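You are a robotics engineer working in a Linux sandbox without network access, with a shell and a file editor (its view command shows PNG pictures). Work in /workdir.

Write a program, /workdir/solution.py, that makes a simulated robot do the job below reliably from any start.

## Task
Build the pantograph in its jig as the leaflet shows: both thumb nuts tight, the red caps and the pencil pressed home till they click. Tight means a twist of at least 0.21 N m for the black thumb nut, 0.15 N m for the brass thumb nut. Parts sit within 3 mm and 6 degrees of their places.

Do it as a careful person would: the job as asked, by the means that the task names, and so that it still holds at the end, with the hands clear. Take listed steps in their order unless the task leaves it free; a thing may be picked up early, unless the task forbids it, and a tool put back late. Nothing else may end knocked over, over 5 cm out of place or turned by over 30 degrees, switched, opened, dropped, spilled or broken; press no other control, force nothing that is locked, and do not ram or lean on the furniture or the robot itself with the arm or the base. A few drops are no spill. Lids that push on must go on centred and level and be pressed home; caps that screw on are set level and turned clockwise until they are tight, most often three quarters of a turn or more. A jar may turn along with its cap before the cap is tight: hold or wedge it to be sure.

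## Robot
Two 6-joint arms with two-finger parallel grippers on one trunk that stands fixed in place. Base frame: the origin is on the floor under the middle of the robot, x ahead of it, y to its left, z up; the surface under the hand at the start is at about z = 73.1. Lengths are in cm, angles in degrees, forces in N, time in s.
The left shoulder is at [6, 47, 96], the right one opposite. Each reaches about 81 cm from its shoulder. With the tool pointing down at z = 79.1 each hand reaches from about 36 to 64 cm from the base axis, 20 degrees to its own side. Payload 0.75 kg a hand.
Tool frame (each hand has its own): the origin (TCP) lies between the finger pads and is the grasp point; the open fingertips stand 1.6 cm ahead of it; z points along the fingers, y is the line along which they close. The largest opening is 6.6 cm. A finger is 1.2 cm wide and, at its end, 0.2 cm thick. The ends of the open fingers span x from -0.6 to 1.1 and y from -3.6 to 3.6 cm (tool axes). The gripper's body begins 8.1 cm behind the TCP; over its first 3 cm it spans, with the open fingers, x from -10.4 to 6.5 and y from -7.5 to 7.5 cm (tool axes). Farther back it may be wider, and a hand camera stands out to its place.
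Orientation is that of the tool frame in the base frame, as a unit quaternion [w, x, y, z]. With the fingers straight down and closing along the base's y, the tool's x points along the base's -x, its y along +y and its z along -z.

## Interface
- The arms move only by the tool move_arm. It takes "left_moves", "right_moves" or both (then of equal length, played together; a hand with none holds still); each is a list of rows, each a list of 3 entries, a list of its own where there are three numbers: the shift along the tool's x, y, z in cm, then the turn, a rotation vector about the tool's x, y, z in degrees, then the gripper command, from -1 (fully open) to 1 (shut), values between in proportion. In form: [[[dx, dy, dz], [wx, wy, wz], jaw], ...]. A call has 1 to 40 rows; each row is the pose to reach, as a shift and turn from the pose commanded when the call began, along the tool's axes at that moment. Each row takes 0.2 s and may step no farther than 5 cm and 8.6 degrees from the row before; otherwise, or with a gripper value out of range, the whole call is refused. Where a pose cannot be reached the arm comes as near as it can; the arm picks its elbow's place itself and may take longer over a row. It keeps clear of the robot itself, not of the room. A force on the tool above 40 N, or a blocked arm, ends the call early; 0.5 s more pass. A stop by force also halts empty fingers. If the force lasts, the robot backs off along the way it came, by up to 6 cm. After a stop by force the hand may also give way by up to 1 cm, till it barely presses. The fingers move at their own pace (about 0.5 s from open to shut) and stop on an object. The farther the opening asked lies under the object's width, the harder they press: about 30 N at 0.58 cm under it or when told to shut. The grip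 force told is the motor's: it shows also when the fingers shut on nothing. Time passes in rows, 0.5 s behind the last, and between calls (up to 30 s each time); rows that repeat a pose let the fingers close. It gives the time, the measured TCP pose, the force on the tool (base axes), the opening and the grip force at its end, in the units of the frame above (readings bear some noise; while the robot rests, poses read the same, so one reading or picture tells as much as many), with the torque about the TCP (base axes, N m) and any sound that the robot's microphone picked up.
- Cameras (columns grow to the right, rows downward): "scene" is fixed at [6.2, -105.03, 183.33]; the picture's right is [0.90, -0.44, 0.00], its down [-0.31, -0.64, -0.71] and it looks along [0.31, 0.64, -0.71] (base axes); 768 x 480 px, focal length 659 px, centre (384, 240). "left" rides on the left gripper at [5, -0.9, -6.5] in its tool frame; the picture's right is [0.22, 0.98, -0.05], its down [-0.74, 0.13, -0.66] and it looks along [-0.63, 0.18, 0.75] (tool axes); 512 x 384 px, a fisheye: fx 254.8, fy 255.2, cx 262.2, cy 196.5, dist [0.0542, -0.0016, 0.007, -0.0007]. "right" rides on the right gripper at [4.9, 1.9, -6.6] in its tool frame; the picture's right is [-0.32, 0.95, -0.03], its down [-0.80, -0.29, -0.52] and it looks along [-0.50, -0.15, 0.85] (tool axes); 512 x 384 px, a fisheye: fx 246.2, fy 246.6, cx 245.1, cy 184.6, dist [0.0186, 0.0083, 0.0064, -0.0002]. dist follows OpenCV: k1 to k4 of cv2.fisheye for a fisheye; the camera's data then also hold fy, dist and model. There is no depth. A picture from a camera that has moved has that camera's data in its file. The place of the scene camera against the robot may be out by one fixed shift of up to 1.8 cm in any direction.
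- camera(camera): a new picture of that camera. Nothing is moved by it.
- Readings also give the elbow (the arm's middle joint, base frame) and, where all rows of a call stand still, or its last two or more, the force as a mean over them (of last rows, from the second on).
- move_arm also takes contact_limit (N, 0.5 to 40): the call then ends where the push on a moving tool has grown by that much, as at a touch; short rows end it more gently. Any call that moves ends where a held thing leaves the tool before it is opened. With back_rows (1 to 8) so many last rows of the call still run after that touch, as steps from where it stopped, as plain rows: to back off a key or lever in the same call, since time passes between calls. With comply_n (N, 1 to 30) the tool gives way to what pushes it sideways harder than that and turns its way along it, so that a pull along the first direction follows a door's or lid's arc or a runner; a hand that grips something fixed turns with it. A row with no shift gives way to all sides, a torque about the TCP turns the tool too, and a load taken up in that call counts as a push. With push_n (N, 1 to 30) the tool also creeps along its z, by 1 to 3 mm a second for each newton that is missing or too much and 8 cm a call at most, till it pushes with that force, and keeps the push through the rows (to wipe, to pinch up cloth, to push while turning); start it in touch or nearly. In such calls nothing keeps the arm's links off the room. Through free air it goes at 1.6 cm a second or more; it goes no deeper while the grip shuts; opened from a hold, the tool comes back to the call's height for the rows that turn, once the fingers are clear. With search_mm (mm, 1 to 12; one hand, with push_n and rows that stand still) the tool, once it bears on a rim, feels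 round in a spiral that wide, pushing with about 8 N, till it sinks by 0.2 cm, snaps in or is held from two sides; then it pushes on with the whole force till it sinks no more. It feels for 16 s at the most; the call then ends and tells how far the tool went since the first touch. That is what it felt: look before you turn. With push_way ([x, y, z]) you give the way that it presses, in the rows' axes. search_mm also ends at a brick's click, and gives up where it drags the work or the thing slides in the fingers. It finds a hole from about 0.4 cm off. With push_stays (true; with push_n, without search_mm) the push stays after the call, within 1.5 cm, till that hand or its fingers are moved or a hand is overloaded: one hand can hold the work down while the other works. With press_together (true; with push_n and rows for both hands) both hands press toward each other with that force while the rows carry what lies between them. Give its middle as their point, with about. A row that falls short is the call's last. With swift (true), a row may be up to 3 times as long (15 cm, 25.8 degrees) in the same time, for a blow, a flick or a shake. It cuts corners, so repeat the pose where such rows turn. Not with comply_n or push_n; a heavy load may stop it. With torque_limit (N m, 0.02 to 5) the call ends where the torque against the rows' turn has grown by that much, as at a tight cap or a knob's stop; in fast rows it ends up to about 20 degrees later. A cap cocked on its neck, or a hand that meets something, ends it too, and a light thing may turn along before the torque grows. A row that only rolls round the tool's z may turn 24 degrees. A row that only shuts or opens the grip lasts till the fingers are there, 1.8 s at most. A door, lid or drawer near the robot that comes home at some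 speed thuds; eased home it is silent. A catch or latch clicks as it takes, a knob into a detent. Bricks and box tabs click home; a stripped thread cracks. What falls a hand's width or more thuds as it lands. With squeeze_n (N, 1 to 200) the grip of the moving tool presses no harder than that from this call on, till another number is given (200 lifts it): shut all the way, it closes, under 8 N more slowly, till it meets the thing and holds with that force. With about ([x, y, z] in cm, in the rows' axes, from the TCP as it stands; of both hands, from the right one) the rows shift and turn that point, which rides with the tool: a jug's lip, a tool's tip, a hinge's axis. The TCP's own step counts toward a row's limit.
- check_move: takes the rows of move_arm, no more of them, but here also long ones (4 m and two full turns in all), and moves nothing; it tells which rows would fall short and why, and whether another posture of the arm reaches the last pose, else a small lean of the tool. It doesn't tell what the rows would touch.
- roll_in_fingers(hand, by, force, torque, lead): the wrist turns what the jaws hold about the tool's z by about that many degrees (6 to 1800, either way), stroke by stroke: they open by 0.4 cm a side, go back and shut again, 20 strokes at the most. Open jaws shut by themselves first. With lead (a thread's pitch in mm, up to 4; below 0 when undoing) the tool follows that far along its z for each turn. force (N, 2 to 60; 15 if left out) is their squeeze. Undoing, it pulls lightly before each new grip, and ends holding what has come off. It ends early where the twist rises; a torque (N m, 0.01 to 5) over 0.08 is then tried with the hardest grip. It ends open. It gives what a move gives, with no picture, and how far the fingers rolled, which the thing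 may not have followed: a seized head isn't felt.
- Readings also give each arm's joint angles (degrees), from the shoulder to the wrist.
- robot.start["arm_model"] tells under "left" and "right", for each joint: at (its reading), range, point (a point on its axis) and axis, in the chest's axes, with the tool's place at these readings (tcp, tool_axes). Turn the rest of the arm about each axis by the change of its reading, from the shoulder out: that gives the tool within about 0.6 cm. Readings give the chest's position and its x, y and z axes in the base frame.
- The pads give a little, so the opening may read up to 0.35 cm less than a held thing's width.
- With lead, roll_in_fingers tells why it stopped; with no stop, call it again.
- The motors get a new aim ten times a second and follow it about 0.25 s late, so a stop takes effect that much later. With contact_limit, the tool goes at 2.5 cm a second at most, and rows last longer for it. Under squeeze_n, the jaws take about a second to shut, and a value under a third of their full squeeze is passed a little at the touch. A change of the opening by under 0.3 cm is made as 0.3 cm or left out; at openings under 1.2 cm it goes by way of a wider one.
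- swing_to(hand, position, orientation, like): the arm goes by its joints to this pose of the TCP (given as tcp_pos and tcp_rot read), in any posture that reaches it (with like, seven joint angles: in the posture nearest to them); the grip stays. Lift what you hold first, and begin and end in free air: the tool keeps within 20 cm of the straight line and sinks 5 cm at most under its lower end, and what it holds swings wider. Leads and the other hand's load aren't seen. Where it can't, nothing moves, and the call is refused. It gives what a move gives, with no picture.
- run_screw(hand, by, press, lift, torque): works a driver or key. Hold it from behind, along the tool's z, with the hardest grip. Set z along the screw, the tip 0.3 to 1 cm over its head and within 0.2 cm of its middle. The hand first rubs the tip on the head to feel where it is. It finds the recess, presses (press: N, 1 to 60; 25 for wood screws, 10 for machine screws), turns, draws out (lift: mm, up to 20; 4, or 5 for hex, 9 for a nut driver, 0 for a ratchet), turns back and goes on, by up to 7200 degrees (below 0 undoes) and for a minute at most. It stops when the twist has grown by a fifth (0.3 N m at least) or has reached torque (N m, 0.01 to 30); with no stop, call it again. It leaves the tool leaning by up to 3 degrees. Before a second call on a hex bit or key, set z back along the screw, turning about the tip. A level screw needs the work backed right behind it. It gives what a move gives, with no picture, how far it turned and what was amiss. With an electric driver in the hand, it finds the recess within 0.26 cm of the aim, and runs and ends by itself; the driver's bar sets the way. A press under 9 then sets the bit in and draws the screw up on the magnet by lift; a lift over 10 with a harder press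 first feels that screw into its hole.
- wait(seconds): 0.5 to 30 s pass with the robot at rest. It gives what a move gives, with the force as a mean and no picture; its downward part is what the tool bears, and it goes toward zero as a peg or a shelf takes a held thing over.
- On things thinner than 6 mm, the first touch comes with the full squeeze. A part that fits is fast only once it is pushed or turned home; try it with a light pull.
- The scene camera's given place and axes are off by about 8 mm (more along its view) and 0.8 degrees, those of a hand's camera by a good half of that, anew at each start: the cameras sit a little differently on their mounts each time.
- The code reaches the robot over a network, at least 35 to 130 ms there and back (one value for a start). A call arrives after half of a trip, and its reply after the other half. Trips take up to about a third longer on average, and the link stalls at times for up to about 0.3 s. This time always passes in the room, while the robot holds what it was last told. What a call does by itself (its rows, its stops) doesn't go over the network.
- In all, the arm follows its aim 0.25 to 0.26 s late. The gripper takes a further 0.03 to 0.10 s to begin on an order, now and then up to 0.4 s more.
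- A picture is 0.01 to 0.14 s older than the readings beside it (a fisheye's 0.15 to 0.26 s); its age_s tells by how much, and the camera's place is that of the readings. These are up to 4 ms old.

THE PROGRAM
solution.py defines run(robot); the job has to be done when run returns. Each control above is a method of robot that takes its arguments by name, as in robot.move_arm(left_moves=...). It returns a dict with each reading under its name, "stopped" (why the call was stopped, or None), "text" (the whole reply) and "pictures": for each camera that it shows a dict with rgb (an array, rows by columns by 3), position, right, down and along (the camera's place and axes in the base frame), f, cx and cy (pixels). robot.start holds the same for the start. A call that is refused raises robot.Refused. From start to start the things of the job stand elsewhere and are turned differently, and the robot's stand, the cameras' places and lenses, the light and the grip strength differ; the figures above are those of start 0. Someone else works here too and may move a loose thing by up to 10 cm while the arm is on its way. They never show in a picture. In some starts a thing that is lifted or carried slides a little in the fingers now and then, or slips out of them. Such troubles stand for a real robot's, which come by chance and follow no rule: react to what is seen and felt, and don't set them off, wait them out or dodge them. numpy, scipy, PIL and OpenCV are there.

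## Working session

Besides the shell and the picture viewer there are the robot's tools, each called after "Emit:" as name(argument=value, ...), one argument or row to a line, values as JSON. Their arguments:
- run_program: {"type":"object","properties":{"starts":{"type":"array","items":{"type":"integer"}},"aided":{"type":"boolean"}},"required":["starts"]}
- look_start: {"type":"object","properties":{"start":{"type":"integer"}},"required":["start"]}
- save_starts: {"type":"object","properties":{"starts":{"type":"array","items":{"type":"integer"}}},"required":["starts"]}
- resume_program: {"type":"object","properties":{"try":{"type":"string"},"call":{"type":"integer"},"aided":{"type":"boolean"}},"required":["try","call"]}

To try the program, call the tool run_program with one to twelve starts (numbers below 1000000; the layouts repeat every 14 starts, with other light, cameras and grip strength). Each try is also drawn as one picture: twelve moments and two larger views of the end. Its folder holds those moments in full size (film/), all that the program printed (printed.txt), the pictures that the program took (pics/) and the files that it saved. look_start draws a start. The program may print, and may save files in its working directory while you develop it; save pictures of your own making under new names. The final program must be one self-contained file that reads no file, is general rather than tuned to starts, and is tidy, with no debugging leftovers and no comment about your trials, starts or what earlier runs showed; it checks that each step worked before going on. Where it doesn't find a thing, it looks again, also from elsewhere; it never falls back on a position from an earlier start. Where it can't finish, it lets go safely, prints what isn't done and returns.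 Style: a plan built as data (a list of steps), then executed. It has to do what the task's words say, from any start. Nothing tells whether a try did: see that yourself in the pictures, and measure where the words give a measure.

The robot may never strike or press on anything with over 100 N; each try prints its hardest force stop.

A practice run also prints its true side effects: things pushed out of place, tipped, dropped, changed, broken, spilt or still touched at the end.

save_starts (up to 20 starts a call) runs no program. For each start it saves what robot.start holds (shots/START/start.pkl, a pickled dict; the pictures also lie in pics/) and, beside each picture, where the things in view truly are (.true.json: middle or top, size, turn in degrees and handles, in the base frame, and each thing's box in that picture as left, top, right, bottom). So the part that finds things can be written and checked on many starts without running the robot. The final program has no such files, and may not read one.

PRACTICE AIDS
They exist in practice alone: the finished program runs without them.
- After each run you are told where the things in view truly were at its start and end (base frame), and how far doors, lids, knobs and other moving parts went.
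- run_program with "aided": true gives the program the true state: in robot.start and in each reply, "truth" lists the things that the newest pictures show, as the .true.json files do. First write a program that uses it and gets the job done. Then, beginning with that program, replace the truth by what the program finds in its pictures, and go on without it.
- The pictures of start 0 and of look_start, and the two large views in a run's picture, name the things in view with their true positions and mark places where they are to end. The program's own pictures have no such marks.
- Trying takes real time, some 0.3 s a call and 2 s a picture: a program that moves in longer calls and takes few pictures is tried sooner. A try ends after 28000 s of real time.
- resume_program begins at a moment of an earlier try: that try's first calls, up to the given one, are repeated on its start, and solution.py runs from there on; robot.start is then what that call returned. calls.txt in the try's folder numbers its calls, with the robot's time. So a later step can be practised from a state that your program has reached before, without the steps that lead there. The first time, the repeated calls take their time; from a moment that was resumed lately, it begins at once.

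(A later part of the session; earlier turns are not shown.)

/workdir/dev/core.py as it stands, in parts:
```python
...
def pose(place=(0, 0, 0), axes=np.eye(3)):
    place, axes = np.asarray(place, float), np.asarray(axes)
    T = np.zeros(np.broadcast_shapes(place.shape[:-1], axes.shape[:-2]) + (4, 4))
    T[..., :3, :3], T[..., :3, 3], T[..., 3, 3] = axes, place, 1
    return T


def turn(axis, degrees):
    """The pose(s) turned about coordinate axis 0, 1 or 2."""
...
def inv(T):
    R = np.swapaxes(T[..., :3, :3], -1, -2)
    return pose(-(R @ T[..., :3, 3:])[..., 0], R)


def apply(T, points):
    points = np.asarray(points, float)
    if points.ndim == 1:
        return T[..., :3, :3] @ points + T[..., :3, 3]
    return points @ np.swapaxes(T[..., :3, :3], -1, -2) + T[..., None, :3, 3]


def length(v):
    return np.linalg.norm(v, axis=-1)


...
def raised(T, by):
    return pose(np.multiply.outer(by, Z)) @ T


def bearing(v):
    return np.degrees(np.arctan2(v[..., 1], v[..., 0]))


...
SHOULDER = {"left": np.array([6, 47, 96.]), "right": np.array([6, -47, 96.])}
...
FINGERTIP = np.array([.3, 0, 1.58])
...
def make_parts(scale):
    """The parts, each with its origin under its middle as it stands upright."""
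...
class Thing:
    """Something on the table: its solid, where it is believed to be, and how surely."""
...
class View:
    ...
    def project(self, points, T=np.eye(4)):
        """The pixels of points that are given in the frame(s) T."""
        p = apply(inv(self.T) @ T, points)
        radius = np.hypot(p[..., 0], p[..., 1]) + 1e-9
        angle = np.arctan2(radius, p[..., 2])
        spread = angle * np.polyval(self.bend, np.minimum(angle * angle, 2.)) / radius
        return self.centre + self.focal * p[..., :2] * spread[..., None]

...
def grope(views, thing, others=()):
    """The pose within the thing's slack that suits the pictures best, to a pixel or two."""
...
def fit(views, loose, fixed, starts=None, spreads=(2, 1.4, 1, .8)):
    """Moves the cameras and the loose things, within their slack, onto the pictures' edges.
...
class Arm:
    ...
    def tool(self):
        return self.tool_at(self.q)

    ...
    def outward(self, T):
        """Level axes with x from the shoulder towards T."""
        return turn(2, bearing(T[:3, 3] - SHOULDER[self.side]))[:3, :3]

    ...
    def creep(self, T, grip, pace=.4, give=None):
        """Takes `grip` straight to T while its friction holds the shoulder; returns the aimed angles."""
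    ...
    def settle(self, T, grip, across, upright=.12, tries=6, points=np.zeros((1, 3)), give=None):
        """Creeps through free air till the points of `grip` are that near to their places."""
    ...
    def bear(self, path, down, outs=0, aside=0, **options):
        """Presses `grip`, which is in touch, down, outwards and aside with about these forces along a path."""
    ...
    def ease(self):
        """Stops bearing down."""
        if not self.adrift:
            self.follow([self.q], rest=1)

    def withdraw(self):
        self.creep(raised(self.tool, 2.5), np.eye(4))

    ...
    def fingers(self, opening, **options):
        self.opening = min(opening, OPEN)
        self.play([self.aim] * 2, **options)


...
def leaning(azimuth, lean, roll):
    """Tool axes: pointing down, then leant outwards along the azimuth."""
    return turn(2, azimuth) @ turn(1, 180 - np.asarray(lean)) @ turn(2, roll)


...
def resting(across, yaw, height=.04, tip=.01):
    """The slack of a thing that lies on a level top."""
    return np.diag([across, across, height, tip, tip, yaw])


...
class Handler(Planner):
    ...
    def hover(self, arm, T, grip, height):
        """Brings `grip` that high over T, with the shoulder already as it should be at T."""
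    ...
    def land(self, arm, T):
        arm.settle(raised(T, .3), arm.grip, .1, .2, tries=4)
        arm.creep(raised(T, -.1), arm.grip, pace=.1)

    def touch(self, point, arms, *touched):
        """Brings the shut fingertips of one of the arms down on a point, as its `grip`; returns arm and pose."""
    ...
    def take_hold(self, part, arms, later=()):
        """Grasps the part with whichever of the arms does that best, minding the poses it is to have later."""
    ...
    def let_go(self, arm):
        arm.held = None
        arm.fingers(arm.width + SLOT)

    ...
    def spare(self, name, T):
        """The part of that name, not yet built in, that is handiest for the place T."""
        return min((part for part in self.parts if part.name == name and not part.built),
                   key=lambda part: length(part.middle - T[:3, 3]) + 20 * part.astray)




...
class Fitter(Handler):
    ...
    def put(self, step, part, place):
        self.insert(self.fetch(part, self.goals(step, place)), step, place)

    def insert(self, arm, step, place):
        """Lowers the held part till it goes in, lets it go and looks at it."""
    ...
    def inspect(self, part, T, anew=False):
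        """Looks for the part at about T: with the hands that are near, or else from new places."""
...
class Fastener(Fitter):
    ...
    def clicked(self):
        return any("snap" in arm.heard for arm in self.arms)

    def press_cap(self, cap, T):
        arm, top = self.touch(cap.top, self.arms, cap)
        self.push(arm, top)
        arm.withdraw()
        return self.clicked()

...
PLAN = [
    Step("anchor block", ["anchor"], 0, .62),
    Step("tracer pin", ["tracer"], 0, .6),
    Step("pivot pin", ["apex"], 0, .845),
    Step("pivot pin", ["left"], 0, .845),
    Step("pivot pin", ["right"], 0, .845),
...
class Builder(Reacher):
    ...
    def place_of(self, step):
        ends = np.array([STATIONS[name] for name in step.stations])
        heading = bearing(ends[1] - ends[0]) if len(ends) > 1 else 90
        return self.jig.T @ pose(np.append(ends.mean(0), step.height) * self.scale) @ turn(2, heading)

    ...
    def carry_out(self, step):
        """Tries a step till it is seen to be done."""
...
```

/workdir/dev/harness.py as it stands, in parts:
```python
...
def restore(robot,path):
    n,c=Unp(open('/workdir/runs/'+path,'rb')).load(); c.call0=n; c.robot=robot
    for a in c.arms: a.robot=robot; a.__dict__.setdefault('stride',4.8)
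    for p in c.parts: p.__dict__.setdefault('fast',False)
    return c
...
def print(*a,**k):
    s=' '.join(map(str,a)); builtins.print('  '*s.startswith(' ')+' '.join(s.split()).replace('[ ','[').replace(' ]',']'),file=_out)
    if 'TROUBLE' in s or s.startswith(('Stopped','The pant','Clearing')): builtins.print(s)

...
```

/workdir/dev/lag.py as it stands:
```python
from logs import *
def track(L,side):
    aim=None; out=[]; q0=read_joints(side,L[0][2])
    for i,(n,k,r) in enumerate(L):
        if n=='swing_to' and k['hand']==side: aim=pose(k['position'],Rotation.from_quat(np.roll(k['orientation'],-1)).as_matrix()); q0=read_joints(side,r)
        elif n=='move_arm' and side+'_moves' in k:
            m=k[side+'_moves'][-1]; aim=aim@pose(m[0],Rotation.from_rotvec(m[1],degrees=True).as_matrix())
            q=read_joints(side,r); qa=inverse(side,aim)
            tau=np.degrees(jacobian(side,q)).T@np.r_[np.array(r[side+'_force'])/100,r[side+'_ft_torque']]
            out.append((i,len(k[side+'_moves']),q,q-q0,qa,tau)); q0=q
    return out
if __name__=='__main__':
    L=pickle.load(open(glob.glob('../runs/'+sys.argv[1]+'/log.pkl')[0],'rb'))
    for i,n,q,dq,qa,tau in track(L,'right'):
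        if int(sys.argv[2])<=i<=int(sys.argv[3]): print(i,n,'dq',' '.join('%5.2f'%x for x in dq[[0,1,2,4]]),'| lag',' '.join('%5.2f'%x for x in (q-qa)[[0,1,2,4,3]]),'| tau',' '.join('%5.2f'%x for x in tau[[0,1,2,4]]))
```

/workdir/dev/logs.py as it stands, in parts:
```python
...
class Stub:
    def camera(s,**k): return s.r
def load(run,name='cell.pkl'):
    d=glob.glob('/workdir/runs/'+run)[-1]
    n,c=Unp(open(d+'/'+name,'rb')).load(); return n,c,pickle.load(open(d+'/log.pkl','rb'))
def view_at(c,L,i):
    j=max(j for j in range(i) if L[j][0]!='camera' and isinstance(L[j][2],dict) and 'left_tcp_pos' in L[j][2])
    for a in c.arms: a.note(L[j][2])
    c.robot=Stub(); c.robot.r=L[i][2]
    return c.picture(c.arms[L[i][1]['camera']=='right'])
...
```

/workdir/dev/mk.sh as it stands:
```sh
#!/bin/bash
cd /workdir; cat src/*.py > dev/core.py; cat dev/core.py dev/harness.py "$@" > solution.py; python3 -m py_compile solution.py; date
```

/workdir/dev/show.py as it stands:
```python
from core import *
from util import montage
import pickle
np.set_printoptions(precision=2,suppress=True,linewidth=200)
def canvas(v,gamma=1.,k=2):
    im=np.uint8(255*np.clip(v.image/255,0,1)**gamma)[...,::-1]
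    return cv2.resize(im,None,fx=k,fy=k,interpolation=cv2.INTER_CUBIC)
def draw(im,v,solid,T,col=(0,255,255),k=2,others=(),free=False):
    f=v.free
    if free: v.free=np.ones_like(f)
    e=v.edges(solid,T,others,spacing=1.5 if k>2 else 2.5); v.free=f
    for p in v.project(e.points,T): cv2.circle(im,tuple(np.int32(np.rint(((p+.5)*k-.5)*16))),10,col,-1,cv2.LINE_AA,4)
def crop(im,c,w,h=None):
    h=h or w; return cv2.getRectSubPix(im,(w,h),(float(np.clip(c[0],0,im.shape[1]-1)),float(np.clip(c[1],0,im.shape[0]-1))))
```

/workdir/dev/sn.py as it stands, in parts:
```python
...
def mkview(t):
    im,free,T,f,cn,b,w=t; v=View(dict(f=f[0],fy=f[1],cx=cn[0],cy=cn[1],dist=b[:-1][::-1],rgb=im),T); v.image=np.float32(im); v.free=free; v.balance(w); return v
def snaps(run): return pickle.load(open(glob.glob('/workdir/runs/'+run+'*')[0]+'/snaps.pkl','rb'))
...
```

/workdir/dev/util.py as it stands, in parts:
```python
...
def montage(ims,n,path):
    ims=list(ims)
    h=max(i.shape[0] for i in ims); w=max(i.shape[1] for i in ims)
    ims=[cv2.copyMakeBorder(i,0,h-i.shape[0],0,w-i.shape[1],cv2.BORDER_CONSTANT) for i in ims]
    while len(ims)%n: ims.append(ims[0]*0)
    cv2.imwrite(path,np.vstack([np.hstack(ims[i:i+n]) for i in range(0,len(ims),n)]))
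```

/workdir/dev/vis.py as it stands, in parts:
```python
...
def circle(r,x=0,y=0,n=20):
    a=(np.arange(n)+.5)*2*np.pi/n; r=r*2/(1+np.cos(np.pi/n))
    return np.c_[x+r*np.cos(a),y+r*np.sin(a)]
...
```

```bash
cd /workdir && cat dev/x15.py; cat > dev/x28.py <<'E'
def heights(c,tag):
    seen={}
    for cam in ('scene','left','right'):
        c.robot.camera(camera=cam)
        for t in c.robot.truth:
            if t['name'] in ('pivot cap','pivot pin','pencil bar','short bar'): seen[(t['name'],tuple(t['centre']))]=(t['foot_top_z'],t['tilt'])
    builtins.print(tag,[(k[0][-3:],k[1][1],k[1][2],*v) for k,v in seen.items() if k[1][1]<-9])
def main(robot):
    c=restore(robot,'063_start79/cell_0487.pkl')
    cap=min((p for p in c.parts if p.name=='red cap'),key=lambda p:p.T[1,3]); T=c.place_of(PLAN[11])
    heights(c,'start')
    for k in range(2):
        for a in c.arms: a.heard=''
        c.press_cap(cap,T); c.inspect(cap,T); heights(c,'pressed '+c.arms[1].heard)
    arm=c.take_hold(cap,[c.arms[1]])
    arm.creep(raised(cap.T,.5),arm.grip,pace=.1); heights(c,'pulled')
    arm.creep(raised(cap.T,-.6),arm.grip,pace=.1); c.let_go(arm); arm.withdraw(); heights(c,'back'+arm.heard)
E
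dev/mk.sh dev/x28.py
```

```text
def pick_up(robot):
    """The checkpoint, among those listed, that fits the state this run starts from."""
    def miss(p): return sum(np.abs(a.reading-read_joints(a.side,robot.start)).max() for a in restore(robot,p).arms)
    c=restore(robot,min(FROM,key=miss) if len(FROM)>1 else FROM[0]); S=make_parts(c.scale)
    for p in c.parts: p.solid=S[p.name]
    return c
def main(robot):
    if 'left_tcp_pos' not in robot.start: robot.start=robot.wait(seconds=.5)
    c=pick_up(robot)
    for st in c.plan()[sum(p.built for p in c.parts):][:COUNT]:
        print(checkpoint(c),st.part,st.stations)
        c.carry_out(st)
    print(checkpoint(c))
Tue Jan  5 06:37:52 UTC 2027
```

Emit:
resume_program(
  try="063_start79",
  call=487,
  aided=true,
)

```text
start 79: the program ran to its end; ended at 1075 s after 55 calls; force stops 2, the hardest at 42 N; side effects: the hand isn't clear of pg pin2; picture: runs/064_start79/film.png
truly, at the start (base frame, cm): anchor block middle [46.3, -32.0, 74.1], turned 160.0 degrees; tracer pin middle [36.3, -39.4, 74.4], turned -125.0 degrees; pivot pin middle [35.4, -23.0, 74.4], turned 37.0 degrees; pivot pin middle [31.0, -30.4, 74.4], turned -125.0 degrees; pivot pin middle [27.6, -33.5, 74.4], turned -100.0 degrees; anchor bar middle [49.7, 36.3, 74.0], turned 164.0 degrees; pencil bar middle [49.8, 30.6, 74.6], turned 163.0 degrees; short bar middle [41.2, 28.6, 74.0], turned -10.0 degrees; short bar middle [41.2, 23.9, 74.0], turned 161.0 degrees; black thumb nut middle [42.4, -38.1, 73.5], turned -73.0 degrees; brass thumb nut middle [40.2, -32.9, 73.5], turned -109.0 degrees; pivot cap middle [38.5, -26.0, 73.4], turned 167.0 degrees; pivot cap middle [34.3, -31.9, 73.4], turned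 -137.0 degrees; pivot cap middle [30.9, -36.6, 73.4], turned -78.0 degrees; green pencil middle [41.2, -42.9, 77.1], turned 145.0 degrees; parts board middle [38.0, -33.8, 74.5], turned -125.0 degrees
truly, at the end (base frame, cm): anchor block middle [44.2, 8.6, 74.4], turned 95.0 degrees; tracer pin middle [45.6, -7.4, 74.7], turned -84.0 degrees; pivot pin middle [54.4, 1.5, 74.7], turned -170.0 degrees; anchor bar middle [54.3, 1.5, 74.6], turned -35.0 degrees; pencil bar middle [55.8, -14.6, 75.8], turned -135.0 degrees; short bar middle [50.0, -2.9, 75.2], turned -135.0 degrees; short bar middle [50.7, -10.9, 74.6], turned -35.0 degrees; black thumb nut middle [42.4, -38.1, 73.5], turned -73.0 degrees; brass thumb nut middle [40.1, -32.9, 73.5], turned -110.0 degrees; pivot cap middle [64.6, -5.6, 76.1], turned -119.0 degrees; pivot cap middle [54.4, 1.5, 76.1], turned -32.0 degrees; pivot cap middle [55.8, -14.5, 76.3], turned -69.0 degrees; green pencil middle [41.2, -42.9, 77.1], turned 145.0 degrees; leaflet middle [79.1, -3.7, 85.6], turned -88.0 degrees; parts board middle [38.0, -33.8, 74.5], turned -125.0 degrees; parts board middle [48.9, 29.4, 73.0], turned -103.0 degrees
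start [('pin', -14.5, 74.7, [73.1, 76.3], 0), ('bar', -14.5, 75.8, [74.9, 76.8], 0), ('bar', -10.9, 74.6, [74.3, 74.9], 0), ('cap', -14.4, 76.3, [75.6, 76.9], 0)]
pressed  [('bar', -14.5, 75.8, [74.9, 76.8], 0), ('bar', -10.9, 74.6, [74.3, 74.9], 0), ('cap', -14.5, 76.3, [75.6, 76.9], 0)]
pressed  [('bar', -14.5, 75.8, [74.9, 76.8], 0), ('bar', -10.9, 74.6, [74.3, 74.9], 0), ('cap', -14.5, 76.3, [75.6, 76.9], 0)]
pulled [('bar', -14.5, 76.3, [74.9, 77.8], 2), ('bar', -10.9, 74.9, [74.3, 75.4], 3), ('cap', -14.5, 76.7, [76.0, 77.4], 2), ('pin', -14.5, 75.1, [73.5, 76.8], 1)]
back [('pin', -14.5, 74.7, [73.1, 76.3], 0), ('bar', -14.6, 75.8, [74.9, 76.8], 0), ('bar', -10.9, 74.6, [74.3, 74.9], 0), ('cap', -14.5, 76.3, [75.6, 76.9], 0)]
```

```bash
cd /workdir; grep -n "" runs/063_start71/calls.txt | sed -n '375,400p' | cut -c1-60 | tr '\n' ';'; cat dev/pics.py; grep -n "red cap" -A6 src/20_solids.py | head -30; grep -n "^FINGER" -A6 src/20_solids.py
```

```text
375:375 811.4 s move_arm;376:376 813.1 s move_arm;377:377 814.3 s move_arm;378:378 816.3 s move_arm;379:379 816.3 s camera;380:380 816.4 s camera;381:381 821.8 s move_arm;382:382 821.9 s camera;383:383 827.7 s move_arm;384:384 827.8 s camera;385:385 832.9 s move_arm;386:386 833.0 s camera;387:387 836.0 s move_arm;388:388 836.1 s camera;389:389 843.5 s move_arm;390:390 844.3 s swing_to;391:391 847.4 s move_arm;392:392 847.5 s camera;393:393 854.6 s move_arm;394:394 854.7 s camera;395:395 859.7 s move_arm;396:396 859.8 s camera;397:397 862.5 s move_arm;398:398 862.6 s camera;399:399 867.0 s move_arm;400:400 867.1 s camera;import pickle,numpy as np,cv2,sys,glob
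L=pickle.load(open(glob.glob('/workdir/runs/'+sys.argv[1])[0]+'/log.pkl','rb')); ims=[]
for i in map(int,sys.argv[2:]):
    n,k,r=L[i]; im=np.array(r['pictures'][k['camera']]['rgb']).copy(); cv2.putText(im,'%d %s'%(i,k['camera']),(5,20),0,.6,(255,0,0),2); ims.append(im)
ims+=[ims[0]*0]*(len(ims)%2)
cv2.imwrite('/workdir/tmp/a.png',np.vstack([np.hstack(ims[i:i+2]) for i in range(0,len(ims),2)])[...,::-1])
249:        "red cap": ([("red", lathe((.82, 0), (.82, 1.32), (.63, 1.49)))], [("red", ring(.33, 0)[::-1])],
250-                    ROUND, [axial(.95, 1.64, {.6: 0}), axial(.7, 1.64, {.4: 1}),
251-                            axial(1.15, 1.64, {.2: 3, 0: 7, -.2: 12})]),
252-        "brass thumb nut": nut("brass", 1.27, .6, .315),
253-        "black thumb nut": nut("black", 1.62, .75, .415),
254-        "pencil": ([("green", lathe((.365, 1.), (.365, 8.77))), ("green", lathe((.66, 4.1), (.66, 5.55))),
255-                    ("pale wood", lathe((.04, 0), (.36, 1.)))], [], ROUND,
117:FINGER = Solid([("black", np.vstack([box((-.13, .8), (0, .2), (1.5, 1.58)),
118-                                     box((-1.3, 2), (.5, 2.2), (-4.1, -4)),
119-                                     box((-2.2, 2.05), (.7, 2.6), (-8.1, -6))])),
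120-                ("black", np.vstack([box((1, 2), (.53, 2.5), (-6, -4)),
121-                                     box((1, 2.7), (.58, 2.55), (-5.5, -4.5))]))])
122-PALM = Solid([("black", box(2.3, 7.5, (-10.3, -7.3))),
123-              ("black", box((-4, 2), 2.2, (-20, -8.3))),
--
158:FINGERTIP = np.array([.3, 0, 1.58])
159-ROUND = 24
160-
161-
162-class Part(Solid):
163-    """A solid that is handled: its symmetry about z, the ways it can lie, and its grasps."""
164-
```

```bash
cd /workdir && python3 dev/pics.py 063_start71 379 380 382 384
```

```text
(no output)
```

View /workdir/tmp/a.png

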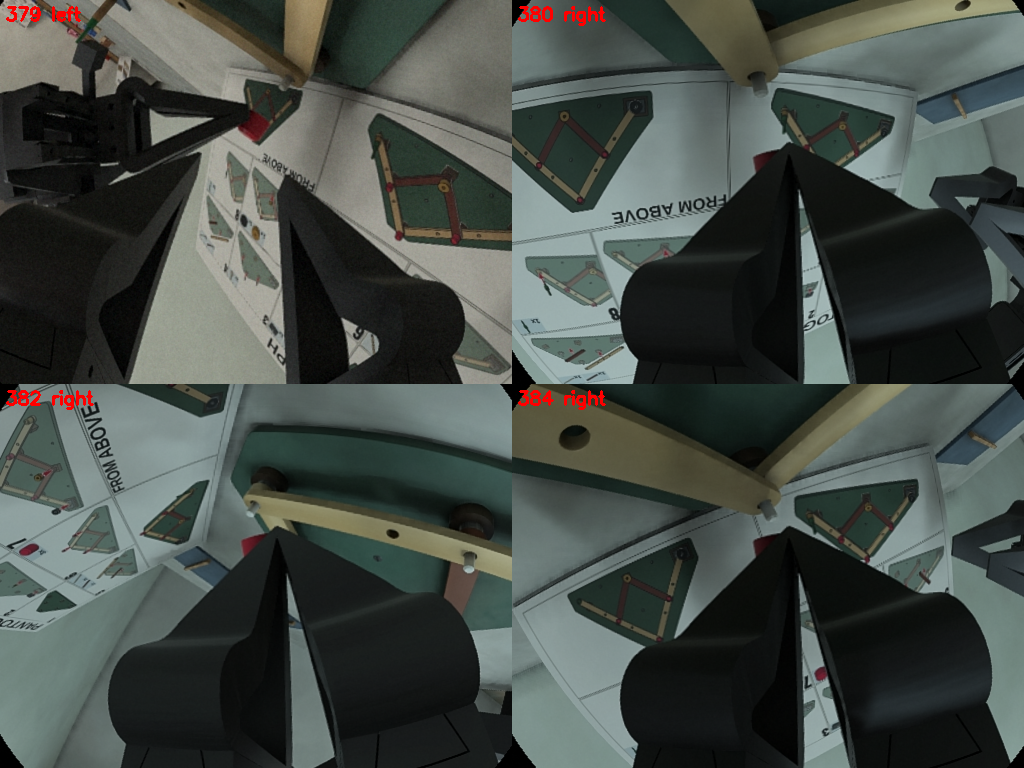

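```bash
cd /workdir && cat > dev/x29.py <<'E'
def trial(c,arm,T,ladder,rock,gain):
    q,out,aside=arm.q,0,0; ds=[]
    for force in ladder:
        going=arm.bear([q]*6,force,out+rock(force)*np.array([0,-1,-1,1,1,0]),aside)
        drift=(arm.tool@arm.grip-T)[:3,3]@arm.outward(T); ds.append(drift)
        if c.clicked(): builtins.print('snap at',force); arm.heard=''
        if not going or arm.force[2]>33 or length(drift/(.9,.4,.9))>1: break
        out,aside=np.clip(out-gain*drift[0],-8,8),np.clip(aside-2.5*drift[1],-1,1)
    arm.ease(); ds=np.array(ds)
    return 'x %s y %s z %.2f'%(' '.join('%d'%(100*v) for v in ds[:,0]),' '.join('%d'%(100*v) for v in ds[:,1]),ds[-1,2])
def main(robot):
    c=restore(robot,'063_start71/cell_0335.pkl'); st=PLAN[9]; T=c.place_of(st); cap=c.spare('red cap',T)
    for a in c.arms: a.heard=''
    c.put(st,cap,T)
    arm,top=c.touch(cap.top,c.arms,cap)
    for ladder,n in (((5,10,12,12),3),((5,10,14,18,22,26,29),2)):
        for opening,rn,rock in VARIANTS:
            for k in range(n):
                arm.creep(raised(top,.6),arm.grip)
                if arm.opening!=opening: arm.fingers(opening)
                c.land(arm,top)
                builtins.print('%.2f'%arm.width,rn,trial(c,arm,top,ladder,rock,15))
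                if arm.adrift: arm,top=c.touch(cap.top,c.arms,cap)
    arm.withdraw()
VARIANTS=[(.6,'.2F',lambda f:.2*f),(.6,'5',lambda f:5),(0,'.2F',lambda f:.2*f),(0,'5',lambda f:5)]
E
dev/mk.sh dev/x29.py
```

```text
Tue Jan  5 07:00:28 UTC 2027
```

Emit:
resume_program(
  try="063_start71",
  call=335,
)

```text
start 71: the program ran to its end; ended at 990 s after 177 calls; force stops 0; side effects: the hand isn't clear of pg cap0; picture: runs/065_start71/film.png
truly, at the start (base frame, cm): anchor block middle [46.1, -28.7, 74.2], turned 151.0 degrees; tracer pin middle [48.4, -41.8, 74.5], turned 29.0 degrees; pivot pin middle [34.2, -36.0, 74.6], turned 84.0 degrees; pivot pin middle [35.1, -41.1, 74.6], turned 103.0 degrees; pivot pin middle [37.5, -46.1, 74.6], turned -9.0 degrees; anchor bar middle [64.6, 43.0, 73.7], turned 163.0 degrees; pencil bar middle [63.4, 38.4, 74.5], turned 163.0 degrees; short bar middle [55.2, 36.4, 73.7], turned -10.0 degrees; short bar middle [53.9, 31.3, 73.7], turned 159.0 degrees; black thumb nut middle [50.0, -35.9, 73.5], turned -115.0 degrees; brass thumb nut middle [45.3, -38.4, 73.5], turned -116.0 degrees; pivot cap middle [35.2, -32.9, 73.4], turned 64.0 degrees; pivot cap middle [40.7, -40.7, 73.4], turned 116.0 degrees; pivot cap middle [44.3, -45.0, 73.4], turned -172.0 degrees; green pencil middle [54.3, -38.2, 77.6], turned -149.0 degrees; parts board middle [43.3, -37.4, 74.7], turned -59.0 degrees
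truly, at the end (base frame, cm): anchor block middle [46.5, 16.5, 74.5], turned -92.0 degrees; tracer pin middle [45.8, -1.9, 74.8], turned 88.0 degrees; pivot pin middle [67.8, -2.6, 74.9], turned 178.0 degrees; pivot pin middle [57.2, 7.0, 74.9], turned 49.0 degrees; pivot pin middle [56.5, -11.4, 74.9], turned 28.0 degrees; anchor bar middle [57.2, 7.0, 74.8], turned -42.0 degrees; pencil bar middle [56.6, -11.4, 76.2], turned -142.0 degrees; short bar middle [51.5, 2.5, 75.4], turned -142.0 degrees; short bar middle [51.2, -6.6, 74.8], turned 139.0 degrees; black thumb nut middle [50.0, -35.9, 73.5], turned -115.0 degrees; brass thumb nut middle [45.3, -38.4, 73.5], turned -116.0 degrees; pivot cap middle [67.9, -2.5, 76.6], turned -1.0 degrees; pivot cap middle [40.7, -40.7, 73.4], turned 116.0 degrees; pivot cap middle [44.3, -45.0, 73.4], turned -172.0 degrees; green pencil middle [54.3, -38.2, 77.6], turned -149.0 degrees; leaflet middle [81.8, -2.0, 85.2], turned -89.0 degrees
0.61 .2F x 7 -2 -5 -14 y 4 -6 -14 25 z -0.10
0.61 .2F x -5 -19 -66 y 18 8 -24 z -1.49
0.61 .2F x -6 -11 -15 y -1 24 -42 z -0.07
0.61 5 x -51 y 37 z -0.54
0.61 5 x -87 y 9 z -1.20
0.61 5 x -87 y 4 z -1.10
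0.00 .2F x -21 -79 y -18 53 z -1.51
0.00 .2F x -59 y -7 z -1.11
0.00 .2F x -57 y 11 z -0.99
0.00 5 x -77 y -4 z -1.36
0.00 5 x -64 y 17 z -1.26
0.00 5 x -64 y -26 z -0.74
0.61 .2F x -56 y 0 z -0.80
0.61 .2F x -47 -70 y 10 -20 z -1.49
0.61 5 x -52 y -19 z -0.69
0.61 5 x -63 y -10 z -0.77
0.00 .2F x -58 y -15 z -0.97
0.00 .2F x -60 y -16 z -0.81
0.00 5 x -57 y -15 z -0.87
0.00 5 x -70 y 8 z -0.83
```

```bash
cd /workdir && tail -n 5 runs/065_start71/trace.txt | cut -c1-150; grep -h "touch" runs/063_*/trace.txt | awk '$4>61' | cut -c1-90; cat dev/press.py | head -20
```

```text
  pecked [-0.25 -0.1 -0.53] [-0.2 -0.2 -0.2] [12. 0. -3.]
  pecked [-0.13 0.02 -0.69] [-0.3 -1.3 0.3] [16. 1. -4.]
  seated True 0.76 89 [-0.01 -0.03 -0. 0.46 -1.51 -1.24]
  touch right [35.3 67.6 46.5 -2.9 8. 2.6] [-0.06 -0.09 0.15]
cpu 4 calls 177
  touch right [30.6 62.4 49. 0.6 21.4 -0.4] [0.14 0.1 0.23]
  touch right [35.3 68.2 44.4 -3.8 10.7 3.6] [-0.04 -0.15 0.18]
  touch left [-34.2 64. 48.9 -0.1 19.1 0.2] [0.12 0.02 0.18]
  touch right [33. 61.8 52.4 0.3 14.4 -0.1] [0.06 0.08 0.23]
  touch right [35. 66.8 51.1 -2.2 0.1 1.9] [0.02 0. 0.2]
  touch right [35. 67.7 46.3 -0.5 8.4 0.] [0.11 -0.01 0.17]
  touch right [35. 67.8 45.2 -0. 9.8 -0.3] [0.24 0.03 0.49]
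  touch right [34.2 61.9 50.9 -0.3 18.7 -0.1] [0.14 -0.01 0.23]
  touch right [36.3 65.2 48.1 -0.5 13.6 0.1] [0.09 -0.04 0.17]
  touch right [35.4 64. 48.5 0.9 24. -0.7] [0.15 0.06 0.14]
from lag import *
# press.py run side a b
L=pickle.load(open(glob.glob('../runs/'+sys.argv[1]+'/log.pkl')[0],'rb')); side=sys.argv[2]
for i,n,q,dq,qa,tau in track(L,side):
    if int(sys.argv[3])<=i<=int(sys.argv[4]):
        T=forward(side,q); p=apply(T,FINGERTIP+.4*X); J=np.degrees(jacobian(side,q,p))/100
        r=length(p[:2]-SHOULDER[side][:2])
        print(i,n,'q',' '.join('%5.2f'%x for x in q[[1,2,4]]),'|lag',' '.join('%5.2f'%x for x in (q-qa)[[1,2,4]]),'|tau',' '.join('%5.1f'%x for x in tau[[1,2,4]]),'|F',' '.join('%3.0f'%x for x in (tau/J[2])[[1,2,4]]),'| r %.2f z %.2f'%(r,p[2]),'snap'*('snap' in L[i][2]['text']))
```

```bash
cd /workdir && cat > dev/x29.py <<'E'
def main(robot):
    c=restore(robot,'063_start71/cell_0335.pkl'); st=PLAN[10]; T=c.place_of(st); cap=c.spare('red cap',T)
    c.carry_out(st); cap=[p for p in c.parts if p.name=='red cap' and p.built][0]; c.inspect(cap,T,anew=True)
    arm=c.arms[1]; top=pose(cap.top); builtins.print(cap.top-T[:3,3])
    for lean in (58,):
        tool=top@leaning(bearing(cap.top-SHOULDER[arm.side]),lean,0)@pose(-FINGERTIP-.4*X)
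        arm.opening,arm.grip=0,inv(tool)@top
        for x,y in [(x,0) for x in np.arange(-.8,1.7,.2)]+[(.2,y) for y in (-.9,-.7,-.5,.5,.7,.9)]:
            spot=pose(arm.outward(top)@(x,y,0))@top
            c.hover(arm,spot,arm.grip,1.5); arm.settle(raised(spot,.3),arm.grip,.06,.2); arm.creep(raised(spot,-.3),arm.grip,pace=.1)
            a=(arm.tool@arm.grip-top)[:3,3]@arm.outward(top); arm.bear([arm.q]*3,6,1)
            builtins.print('%.1f %.1f'%(x,y),a,(arm.tool@arm.grip-top)[:3,3]@arm.outward(top)); arm.ease(); arm.withdraw()
E
dev/mk.sh dev/x29.py
```

```text
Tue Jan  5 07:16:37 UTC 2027
```

Emit:
resume_program(
  try="063_start71",
  call=335,
)

```text
start 71: the program ran to its end; ended at 1105 s after 216 calls; force stops 0; side effects: none; picture: runs/066_start71/film.png
truly, at the start (base frame, cm): anchor block middle [46.1, -28.7, 74.2], turned 151.0 degrees; tracer pin middle [48.4, -41.8, 74.5], turned 29.0 degrees; pivot pin middle [34.2, -36.0, 74.6], turned 84.0 degrees; pivot pin middle [35.1, -41.1, 74.6], turned 103.0 degrees; pivot pin middle [37.5, -46.1, 74.6], turned -9.0 degrees; anchor bar middle [64.6, 43.0, 73.7], turned 163.0 degrees; pencil bar middle [63.4, 38.4, 74.5], turned 163.0 degrees; short bar middle [55.2, 36.4, 73.7], turned -10.0 degrees; short bar middle [53.9, 31.3, 73.7], turned 159.0 degrees; black thumb nut middle [50.0, -35.9, 73.5], turned -115.0 degrees; brass thumb nut middle [45.3, -38.4, 73.5], turned -116.0 degrees; pivot cap middle [35.2, -32.9, 73.4], turned 64.0 degrees; pivot cap middle [40.7, -40.7, 73.4], turned 116.0 degrees; pivot cap middle [44.3, -45.0, 73.4], turned -172.0 degrees; green pencil middle [54.3, -38.2, 77.6], turned -149.0 degrees; parts board middle [43.3, -37.4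, 74.7], turned -59.0 degrees
truly, at the end (base frame, cm): anchor block middle [46.5, 16.5, 74.5], turned -92.0 degrees; pivot pin middle [67.8, -2.6, 74.9], turned 178.0 degrees; anchor bar middle [57.1, 7.0, 74.8], turned -42.0 degrees; pencil bar middle [56.5, -11.4, 76.2], turned -142.0 degrees; short bar middle [51.5, 2.6, 75.4], turned -142.0 degrees; short bar middle [51.2, -6.5, 74.8], turned 138.0 degrees; black thumb nut middle [50.0, -35.9, 73.5], turned -115.0 degrees; brass thumb nut middle [45.3, -38.4, 73.5], turned -116.0 degrees; pivot cap middle [57.1, 7.0, 76.5], turned -165.0 degrees; pivot cap middle [40.7, -40.7, 73.4], turned 116.0 degrees; pivot cap middle [44.3, -45.0, 73.4], turned -172.0 degrees; green pencil middle [54.3, -38.2, 77.6], turned -149.0 degrees; leaflet middle [81.8, -2.0, 85.2], turned -89.0 degrees; parts board middle [63.3, 36.2, 72.7], turned -107.0 degrees
[-0.03  0.01  1.56]
-0.8 0.0 [-1.12  0.02 -0.61] [-1.56  0.   -1.33]
-0.6 0.0 [-0.79  0.24 -0.46] [-0.84  0.16 -0.57]
-0.4 0.0 [-0.47  0.26  0.11] [-0.74  0.17 -0.38]
-0.2 0.0 [-0.54  0.5  -0.14] [-1.06  0.58 -1.01]
-0.0 0.0 [0.01 0.03 0.19] [ 0.01 -0.08  0.13]
0.2 0.0 [0.06 0.31 0.24] [-0.07  0.24  0.13]
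0.4 0.0 [0.51 0.01 0.18] [ 0.49 -0.13  0.1 ]
0.6 0.0 [ 0.77 -0.03  0.16] [0.65 0.04 0.12]
0.8 0.0 [ 0.68 -0.03  0.35] [ 0.6  -0.13  0.12]
1.0 0.0 [ 0.76 -0.01  0.19] [ 0.72 -0.05  0.1 ]
1.2 0.0 [ 1.29 -0.3  -0.1 ] [ 1.22 -0.22 -0.11]
1.4 0.0 [ 1.46 -0.07 -0.12] [ 1.31 -0.08 -0.11]
1.6 0.0 [ 1.72 -0.29 -0.19] [ 1.66 -0.27 -0.25]
0.2 -0.9 [ 0.27 -0.58  0.19] [ 0.21 -0.66  0.14]
0.2 -0.7 [ 0.23 -0.77  0.29] [ 0.07 -0.73  0.11]
0.2 -0.5 [ 0.13 -0.28  0.22] [ 0.02 -0.34  0.14]
0.2 0.5 [-0.1   0.36 -1.06] [-0.31  0.39 -1.39]
0.2 0.7 [-0.13  0.67 -1.11] [-0.26  0.63 -1.39]
0.2 0.9 [-0.12  0.82 -1.25] [-0.23  0.7  -1.34]
```

```bash
cd /workdir; sed -n '/^def grope/,$p' src/30_vision.py; cat src/50_rig.py
```

```text
def grope(views, thing, others=()):
    """The pose within the thing's slack that suits the pictures best, to a pixel or two."""
    random, best = np.random.default_rng(1), np.zeros((1, 6))
    for spread, width in ((1.2, 2), (.5, 2), (.25, 0), (.12, 0)):
        tries = np.vstack([best, best[random.integers(len(best), size=600)]
                           + random.normal(size=(600, 6)) * spread])
        steps = tries @ thing.slack.T
        poses = pose(thing.T[:3, 3] + steps[:, :3],
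                     Rotation.from_rotvec(steps[:, 3:]).as_matrix() @ thing.T[:3, :3])
        score = edge_score(views, thing.solid, poses, width, others) - .003 * (tries**2).sum(1)
        best = tries[np.argsort(-score - .4 * colour_score(views, thing.solid, poses))[:12]]
    return nudge(thing.T, thing.slack @ best[0])


def fit(views, loose, fixed, starts=None, spreads=(2, 1.4, 1, .8)):
    """Moves the cameras and the loose things, within their slack, onto the pictures' edges.

    Returns the information matrix of the steps, the loose things' first.
    """
    movers, things = list(loose) + list(views), list(loose) + list(fixed)
    beliefs = [thing.T for thing in loose] + [view.reckoned for view in views]
    firmness = [np.linalg.inv(t.slack @ t.slack.T + np.diag(WOBBLE / 10)**2) for t in loose]
    firmness += [np.diag(view.slack**-2.) for view in views]
    for thing, T in zip(loose, starts or ()):
        thing.T = T
    for round_, spread in enumerate(spreads):
        H, pull = np.zeros((6 * len(movers),) * 2), np.zeros(6 * len(movers))
        for k, (mover, belief, firm) in enumerate(zip(movers, beliefs, firmness)):
            H[6 * k:6 * k + 6, 6 * k:6 * k + 6] = firm
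            pull[6 * k:6 * k + 6] = firm @ difference(belief, mover.T)
        if round_ % 2 == 0:
            shown = {(view, thing): view.edges(thing.solid, thing.T, [t for t in things if t is not thing])
                     for view in views for thing in things if thing in loose or thing.name == "jig"}
        weights = {thing: [] for _, thing in shown}
        for (view, thing), edges in shown.items():
            if not len(edges.points):
                continue
            points = apply(thing.T, edges.points)
            pixels = view.project(points)
            slope = np.stack([((view.project(points + d / 1e3) - pixels) * edges.normals).sum(1)
                              for d in (X, Y, Z)], 1) * 1e3
            offset, weight = view.offsets(pixels, edges, spread)
            weights[thing].extend(weight)
            weight = weight * np.where(edges.crowded, .15, 1) / spread**2
            A = np.zeros((len(points), len(movers), 6))
            for mover, sign in ((view, -1), (thing, 1)):
                if mover in movers:
                    A[:, movers.index(mover)] = sign * np.c_[slope, np.cross(points - mover.T[:3, 3], slope)]
            A = A.reshape(len(points), -1)
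            H += A.T @ (A * weight[:, None])
            pull += A.T @ (weight * offset)
        for mover, step in zip(movers, np.linalg.solve(H, pull).reshape(-1, 6)):
            mover.T = nudge(mover.T, step)
    for thing, weight in weights.items():
        thing.seen, thing.match = len(weight), sum(weight) / (len(weight) + 2)
    return H


def blobs(view, colour):
    """The patches of a colour, largest first, as masks over view.rays."""
    at, shown = view.index(view.grid)
    mask = np.uint8(shown & (likeness(view.tint[at], COLOURS[colour]) > .5))
    _, labels, stats, _ = cv2.connectedComponentsWithStats(mask, connectivity=4)
    return [labels.ravel() == 1 + k for k in np.argsort(-stats[1:, 4]) if stats[1 + k, 4] > 15]


def rough_jig(view, jig, guesses, slack):
    """The jig's pose, to some millimetres, from where the picture is green and where white."""
    patches = blobs(view, "plate")
    if not patches:
        return None
    at, shown = view.index(view.grid)
    bare = shown & (likeness(view.tint[at], COLOURS["table"]) > .3)
    green = patches[0].reshape(bare.shape)
    near = [cv2.dilate(np.uint8(mask), np.ones((5, 5))) > 0 for mask in (bare, green)]
    sparse = np.arange(bare.size).reshape(bare.shape) % 37 == 0
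    inside, outside = (view.rays[(mask & (by | sparse)).ravel()] for mask, by in zip((green, bare), near))
    rays, sign = np.vstack([inside, outside]), np.repeat([1, -1], [len(inside), len(outside)])
    walls = jig.planes[0][np.abs(jig.planes[0][:, 2]) < .5]

    def misfit(step, guess):
        camera = inv(nudge(guess, step * slack)) @ view.T
        ways = rays @ camera[:3, :3].T
        reach = camera[2, 3] / np.maximum(-ways[:, 2], .05)
        beyond = ((camera[:3, 3] + ways * reach[:, None]) @ walls[:, :3].T + walls[:, 3]).max(1)
        return np.r_[np.maximum(0, sign * beyond / reach * 200 + 3), 3 * step]

    fits = [(least_squares(misfit, np.zeros(6), args=(guess,), loss="soft_l1", f_scale=3,
                           max_nfev=40), guess) for guess in guesses]
    best, guess = min(fits, key=lambda pair: pair[0].cost)
    return nudge(guess, best.x * slack)


# ------------------------------------------------------------- calibration

TABLE_GUESS = 73.1
SIGHT = unit(np.array([0, -.27, 1]))             # in a hand's picture, clear of the fingers


def leaning(azimuth, lean, roll):
    """Tool axes: pointing down, then leant outwards along the azimuth."""
    return turn(2, azimuth) @ turn(1, 180 - np.asarray(lean)) @ turn(2, roll)


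class Rig:
    """The two arms and their cameras, calibrated against the jig."""

    def __init__(self, robot):
        self.robot = robot
        self.arms = [Arm(robot, side) for side in SHOULDER]
        self.scale, self.table = 1., TABLE_GUESS
        self.jig = Thing("jig", make_jig(1.), None)

    def other(self, arm):
        return self.arms[arm is self.arms[0]]

    def limbs(self, arm):
        return [Thing("limb", *body) for body in arm.bodies(arm.q, arm.width)]

    def picture(self, arm):
        """A view from the arm's camera, with the robot's own parts left out."""
        view = View(self.robot.camera(camera=arm.side)["pictures"][arm.side], arm.tool @ arm.mount)
        eye, far = view.T[:3, 3], apply(view.T, view.rays * 100)
        for limb in self.limbs(arm)[:2] + self.limbs(self.other(arm)):
            view.cover(limb.hides(eye, far, .06))
        if arm.white is None:
            at, shown = view.index(view.grid)
            colours = view.image[at][shown & (view.on_level(self.table)[:, 0] < 68).reshape(shown.shape)]
            arm.white = np.median(colours[colours[:, 1] > .75 * np.percentile(colours[:, 1], 90)], 0)
        view.balance(arm.white)
        return view

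    def facing(self, arm, target, distance, azimuth, lean, roll):
        """Joint angles that show the target from that far; the azimuth counts from the arm's."""
        axes = leaning(bearing(target - SHOULDER[arm.side]) + azimuth, lean, roll)
        eye = arm.mount[:3, 3] + np.multiply.outer(distance, arm.mount[:3, :3] @ SIGHT)
        return arm.joints_for(pose(target) @ axes @ pose(-eye))

    def find_jig(self, arm):
        """Looks for the green plate from high up, and returns its pose as this arm reckons it."""
        middle = self.jig.solid.middle * (.7, 1, 0)
        for y in (0, -18, 18):
            q = self.facing(arm, np.array([50, y, self.table]), 38, 0, 10, 0)
            if not arm.reaches(q):
                continue
            arm.glide(q, rest=1)
            view = self.picture(arm)
            for patch in blobs(view, "plate")[:1]:
                spot = np.median(view.on_level(self.table + PLATE)[patch], 0)
                guesses = pose(spot) @ turn(2, np.arange(-60, 61, 30)) @ pose(-middle)
                T = rough_jig(view, self.jig.solid, guesses, np.array([8, 8, 3, .08, .08, .6]))
                if self.sight_jig(view, T) is not None:
                    return view.reckoned @ inv(view.T) @ T
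        raise Failed("the jig is not to be seen")

    def sight_jig(self, view, T):
        """Fits the camera to the jig, which stands roughly at T; returns the fit's information."""
        self.jig.T, view.slack = T, np.repeat([2, .08], 3)
        H = fit([view], [], [self.jig], spreads=(4, 3, 2.5, 2, 1.5, 1, .8, .8))
        return H if self.jig.match > .7 and self.jig.seen > 120 else None

    def sight_poses(self, arm, jig, count):
        """Postures, as unlike as can be, that show the jig from well above it."""
        random = np.random.default_rng(2)
        targets = apply(jig, random.uniform((1, -7, 0), (11, 7, 0), (600, 3)))
        q = self.facing(arm, targets, *random.uniform((16, -50, -20, -150), (28, 50, 45, 150), (600, 4)).T)
        q = q[arm.reaches(q) & (q[:, 4] > 15) & (q[:, 2] > 35) & (q[:, 1] < 62)]
        tool = inv(jig) @ arm.tool_at(q)
        palm = apply(tool, PALM.corners)
        q = q[(tool[:, 2, 3] > 9) & (palm[..., 2].min(1) > 12) & (palm[..., 0].max(1) < 22)]
        chosen = [q[np.abs(q[:, 5]).argmin()]]
        while len(chosen) < count:
            gaps = length((q[:, None] - chosen) / (8, 15, 25, 25, 25, 70)).min(1)
            chosen.append(q[gaps.argmax()])
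        return sorted(chosen, key=lambda angles: angles[5])

    def calibrate(self):
        """Finds the jig, the kit's scale, and each arm's offsets and camera mount."""
        for arm in self.arms:
            arm.swing(PARKED)
        sightings = {}
        for arm in self.arms:
            jig, sightings[arm] = self.find_jig(arm), []
            level = pose(jig[:3, 3]) @ turn(2, bearing(jig[:3, 0]))
            for q in self.sight_poses(arm, raised(level, self.table + PLATE - jig[2, 3]), 10):
                arm.follow([*between(arm.q, q - (0, 6, 0, 0, 0, 0)), q - (0, 3, 0, 0, 0, 0), q], rest=3)
                view = self.picture(arm)
                T = rough_jig(view, self.jig.solid, [level], np.array([3, 3, 3, .08, .08, .1]))
                H = None if T is None else self.sight_jig(view, T)
                if H is not None:
                    to_jig = np.kron(np.eye(2), T[:3, :3].T)
                    doubt = to_jig @ np.linalg.inv(H) @ to_jig.T + np.diag(WOBBLE / 2)**2
                    sightings[arm].append((arm.reading, inv(T) @ view.T,
                                           np.linalg.cholesky(np.linalg.inv(doubt)).T))
            arm.glide(PARKED)
            if len(sightings[arm]) < 6:
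                raise Failed(f"the {arm.side} hand's camera does not show the jig well enough")
        self.adjust(sightings, level)

    def adjust(self, sightings, level):
        """Solves for all that makes the reckoned camera poses agree with the sighted ones."""
        mounts = [arm.mount for arm in self.arms]
        per_arm = np.r_[1, .6, .6, 2.5, 2.5, 2.5, .5, .5, .7, [.012] * 3, [.1] * 3, .005, .005, 0]

        def misfit(x):
            self.scale = 1 + .1 * x[4]
            self.jig.T = nudge(level, np.r_[5 * x[:3], 0, 0, .2 * x[3]])
            errors = [x]
            for arm, mount, y in zip(self.arms, mounts, x[5:].reshape(2, -1) * per_arm):
                shoulder = pose(SHOULDER[arm.side])
                arm.offsets, arm.mount = y[:6], nudge(mount, y[6:12])
                arm.base = nudge(shoulder, y[12:]) @ inv(shoulder)
                readings, sighted, weights = map(np.array, zip(*sightings[arm]))
                reckoned = inv(self.jig.T) @ arm.tool_at(readings + arm.offsets) @ arm.mount
                spin = Rotation.from_matrix((sighted @ inv(reckoned))[:, :3, :3]).as_rotvec()
                gap = np.c_[sighted[:, :3, 3] * self.scale - reckoned[:, :3, 3], spin]
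                errors.append((weights @ gap[..., None]).ravel())
            return np.concatenate(errors)

        x = least_squares(misfit, np.zeros(5 + 2 * len(per_arm)), max_nfev=15).x
        result = least_squares(misfit, x, loss="cauchy", f_scale=3, max_nfev=25)
        if np.median(np.abs(misfit(result.x))) > 2:
            raise Failed("the pictures of the jig do not agree with each other")
        self.jig.solid = make_jig(self.scale)
        self.table = self.jig.T[2, 3] - PLATE * self.scale
```

```bash
cd /workdir && grep -n "^WOBBLE" src/*; cat dev/logs.py | head -30; cat > tmp/t61.py <<'E'
import sys; sys.path.insert(0,'/workdir/dev')
from logs import *
from sn import mkview,snaps
np.set_printoptions(precision=2,suppress=True,linewidth=200)
for run in sys.argv[1:]:
  for s in snaps(run):
    if s['name']!='red cap' or s['tag']!='inspect': continue
    so=make_parts(s['scale'])[s['name']]; out=[]
    if apply(inv(s['jig']),s['T'][:3,3])[0]<15*s['scale']: continue
    for t in s['views']:
        v=mkview(t); th=Thing('red cap',so,s['T']); th.slack=resting(.2,.01,.005,.005)
        fit([v],[th],[],[grope([v],th)]); ax=turn(2,bearing(s['T'][:3,3]-SHOULDER['right']))[:3,:3]
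        out.append('%s m%.1f from %s'%((th.T-s['T'])[:2,3]@ax[:2,:2],th.match,((v.T-s['T'])[:3,3]@ax).round()))
    print(run[-2:],s['n'],' | '.join(out)); break
E
python3 tmp/t61.py 063_start7{0,1,3,4,6,7,8,9} 062_start6{2,4,5}
```

```text
src/30_vision.py:3:WOBBLE = np.repeat([.04, .0015], 3)      # how far a calibrated camera may be from its reckoned pose
from show import *
import glob,json,time,sys
class Tap:
    def __setstate__(s,d): pass
class Unp(pickle.Unpickler):
    def find_class(s,m,n): return globals()[n] if n in globals() and not m.startswith(('numpy','scipy','builtins')) else super().find_class(m,n)
class Stub:
    def camera(s,**k): return s.r
def load(run,name='cell.pkl'):
    d=glob.glob('/workdir/runs/'+run)[-1]
    n,c=Unp(open(d+'/'+name,'rb')).load(); return n,c,pickle.load(open(d+'/log.pkl','rb'))
def view_at(c,L,i):
    j=max(j for j in range(i) if L[j][0]!='camera' and isinstance(L[j][2],dict) and 'left_tcp_pos' in L[j][2])
    for a in c.arms: a.note(L[j][2])
    c.robot=Stub(); c.robot.r=L[i][2]
    return c.picture(c.arms[L[i][1]['camera']=='right'])
def views(c,L,n,side): return [view_at(c,L,i) for i in range(n+1,len(L)) if L[i][0]=='camera' and L[i][1]['camera']==side]
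def ortho(v,T,xs,ys,res=20):
    g=np.stack(np.meshgrid(np.arange(*xs,1/res),np.arange(*ys,1/res)[::-1],[0.]),-1)[:,:,0]
    return np.uint8(np.clip(cv2.remap(v.image,np.float32(v.project(g.reshape(-1,3),T)).reshape(*g.shape[:2],2),None,cv2.INTER_CUBIC),0,255))[...,::-1].copy()
70 404 [ 0.03 -0.01] m0.6 from [-2. 23.  7.] | [-0.01 -0.  ] m0.8 from [-3. -0. 11.]
71 370 [-0.   -0.05] m0.7 from [ 0. 18.  7.] | [ 0.06 -0.  ] m0.8 from [-10.   1.   6.]
73 356 [ 0.02 -0.06] m0.8 from [-3.  8.  7.] | [0.03 0.01] m0.8 from [-16.  -9.  16.]
74 425 [-0.02 -0.03] m0.5 from [ 5. 20.  8.] | [ 0.08 -0.02] m0.8 from [-9.  2.  7.]
76 368 [-0.01 -0.08] m0.6 from [-0. 18.  6.] | [ 0.11 -0.02] m0.7 from [-10.   2.   4.]
77 343 [-0.03 -0.09] m0.7 from [ 3. 16.  7.] | [ 0.06 -0.01] m0.7 from [-9.  2.  6.]
78 365 [-0.05 -0.08] m0.7 from [ 7. 14.  8.] | [ 0.05 -0.01] m0.7 from [-10.   2.   7.]
79 361 [-0.03 -0.09] m0.5 from [ 6. 18.  7.] | [ 0.08 -0.01] m0.7 from [-10.   1.   7.]
62 369 [-0.   -0.17] m0.6 from [-1. 18.  6.] | [ 0.15 -0.02] m0.7 from [-9.  1.  5.]
64 433 [-0.04 -0.05] m0.7 from [ 9. 16. 11.] | [ 0.12 -0.01] m0.7 from [-10.   1.   5.]
65 351 [-0.03 -0.01] m0.7 from [ 5. 16. 11.] | [ 0.06 -0.02] m0.7 from [-9.  2.  6.]
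```

```bash
cd /workdir && cat > tmp/t62.py <<'E'
import sys; sys.path.insert(0,'/workdir/dev')
from logs import *
ims=[]
for run,cell,calls in (('063_start71','cell_0335.pkl',(379,380)),('063_start76',None,None)):
    if cell is None:
        cells=sorted(glob.glob('/workdir/runs/'+run+'/cell_*')); cell=cells[10].split('/')[-1]; n=int(cell[5:9]); calls=(n-1,n)
    n,c,L=load(run,cell)
    for i in calls:
        v=view_at(c,L,i); im=canvas(v,.6,8); a=c.arms[1]
        for p in ((-.13,0,1.58),(.8,0,1.58),(.8,.2,1.58),(.8,-.2,1.58),(1.14,.7,0),(1.14,-.7,0)):
            cv2.circle(im,tuple(int(x) for x in (v.project(np.array(p),a.tool)+.5)*8),3,(0,255,0),-1)
        ims.append(crop(im,v.project(FINGERTIP,a.tool)*8,400)); print(a.width)
montage(ims,4,'/workdir/tmp/m.png')
E
python3 tmp/t62.py
```

```text
0.0
0.0
0.0
0.0
```

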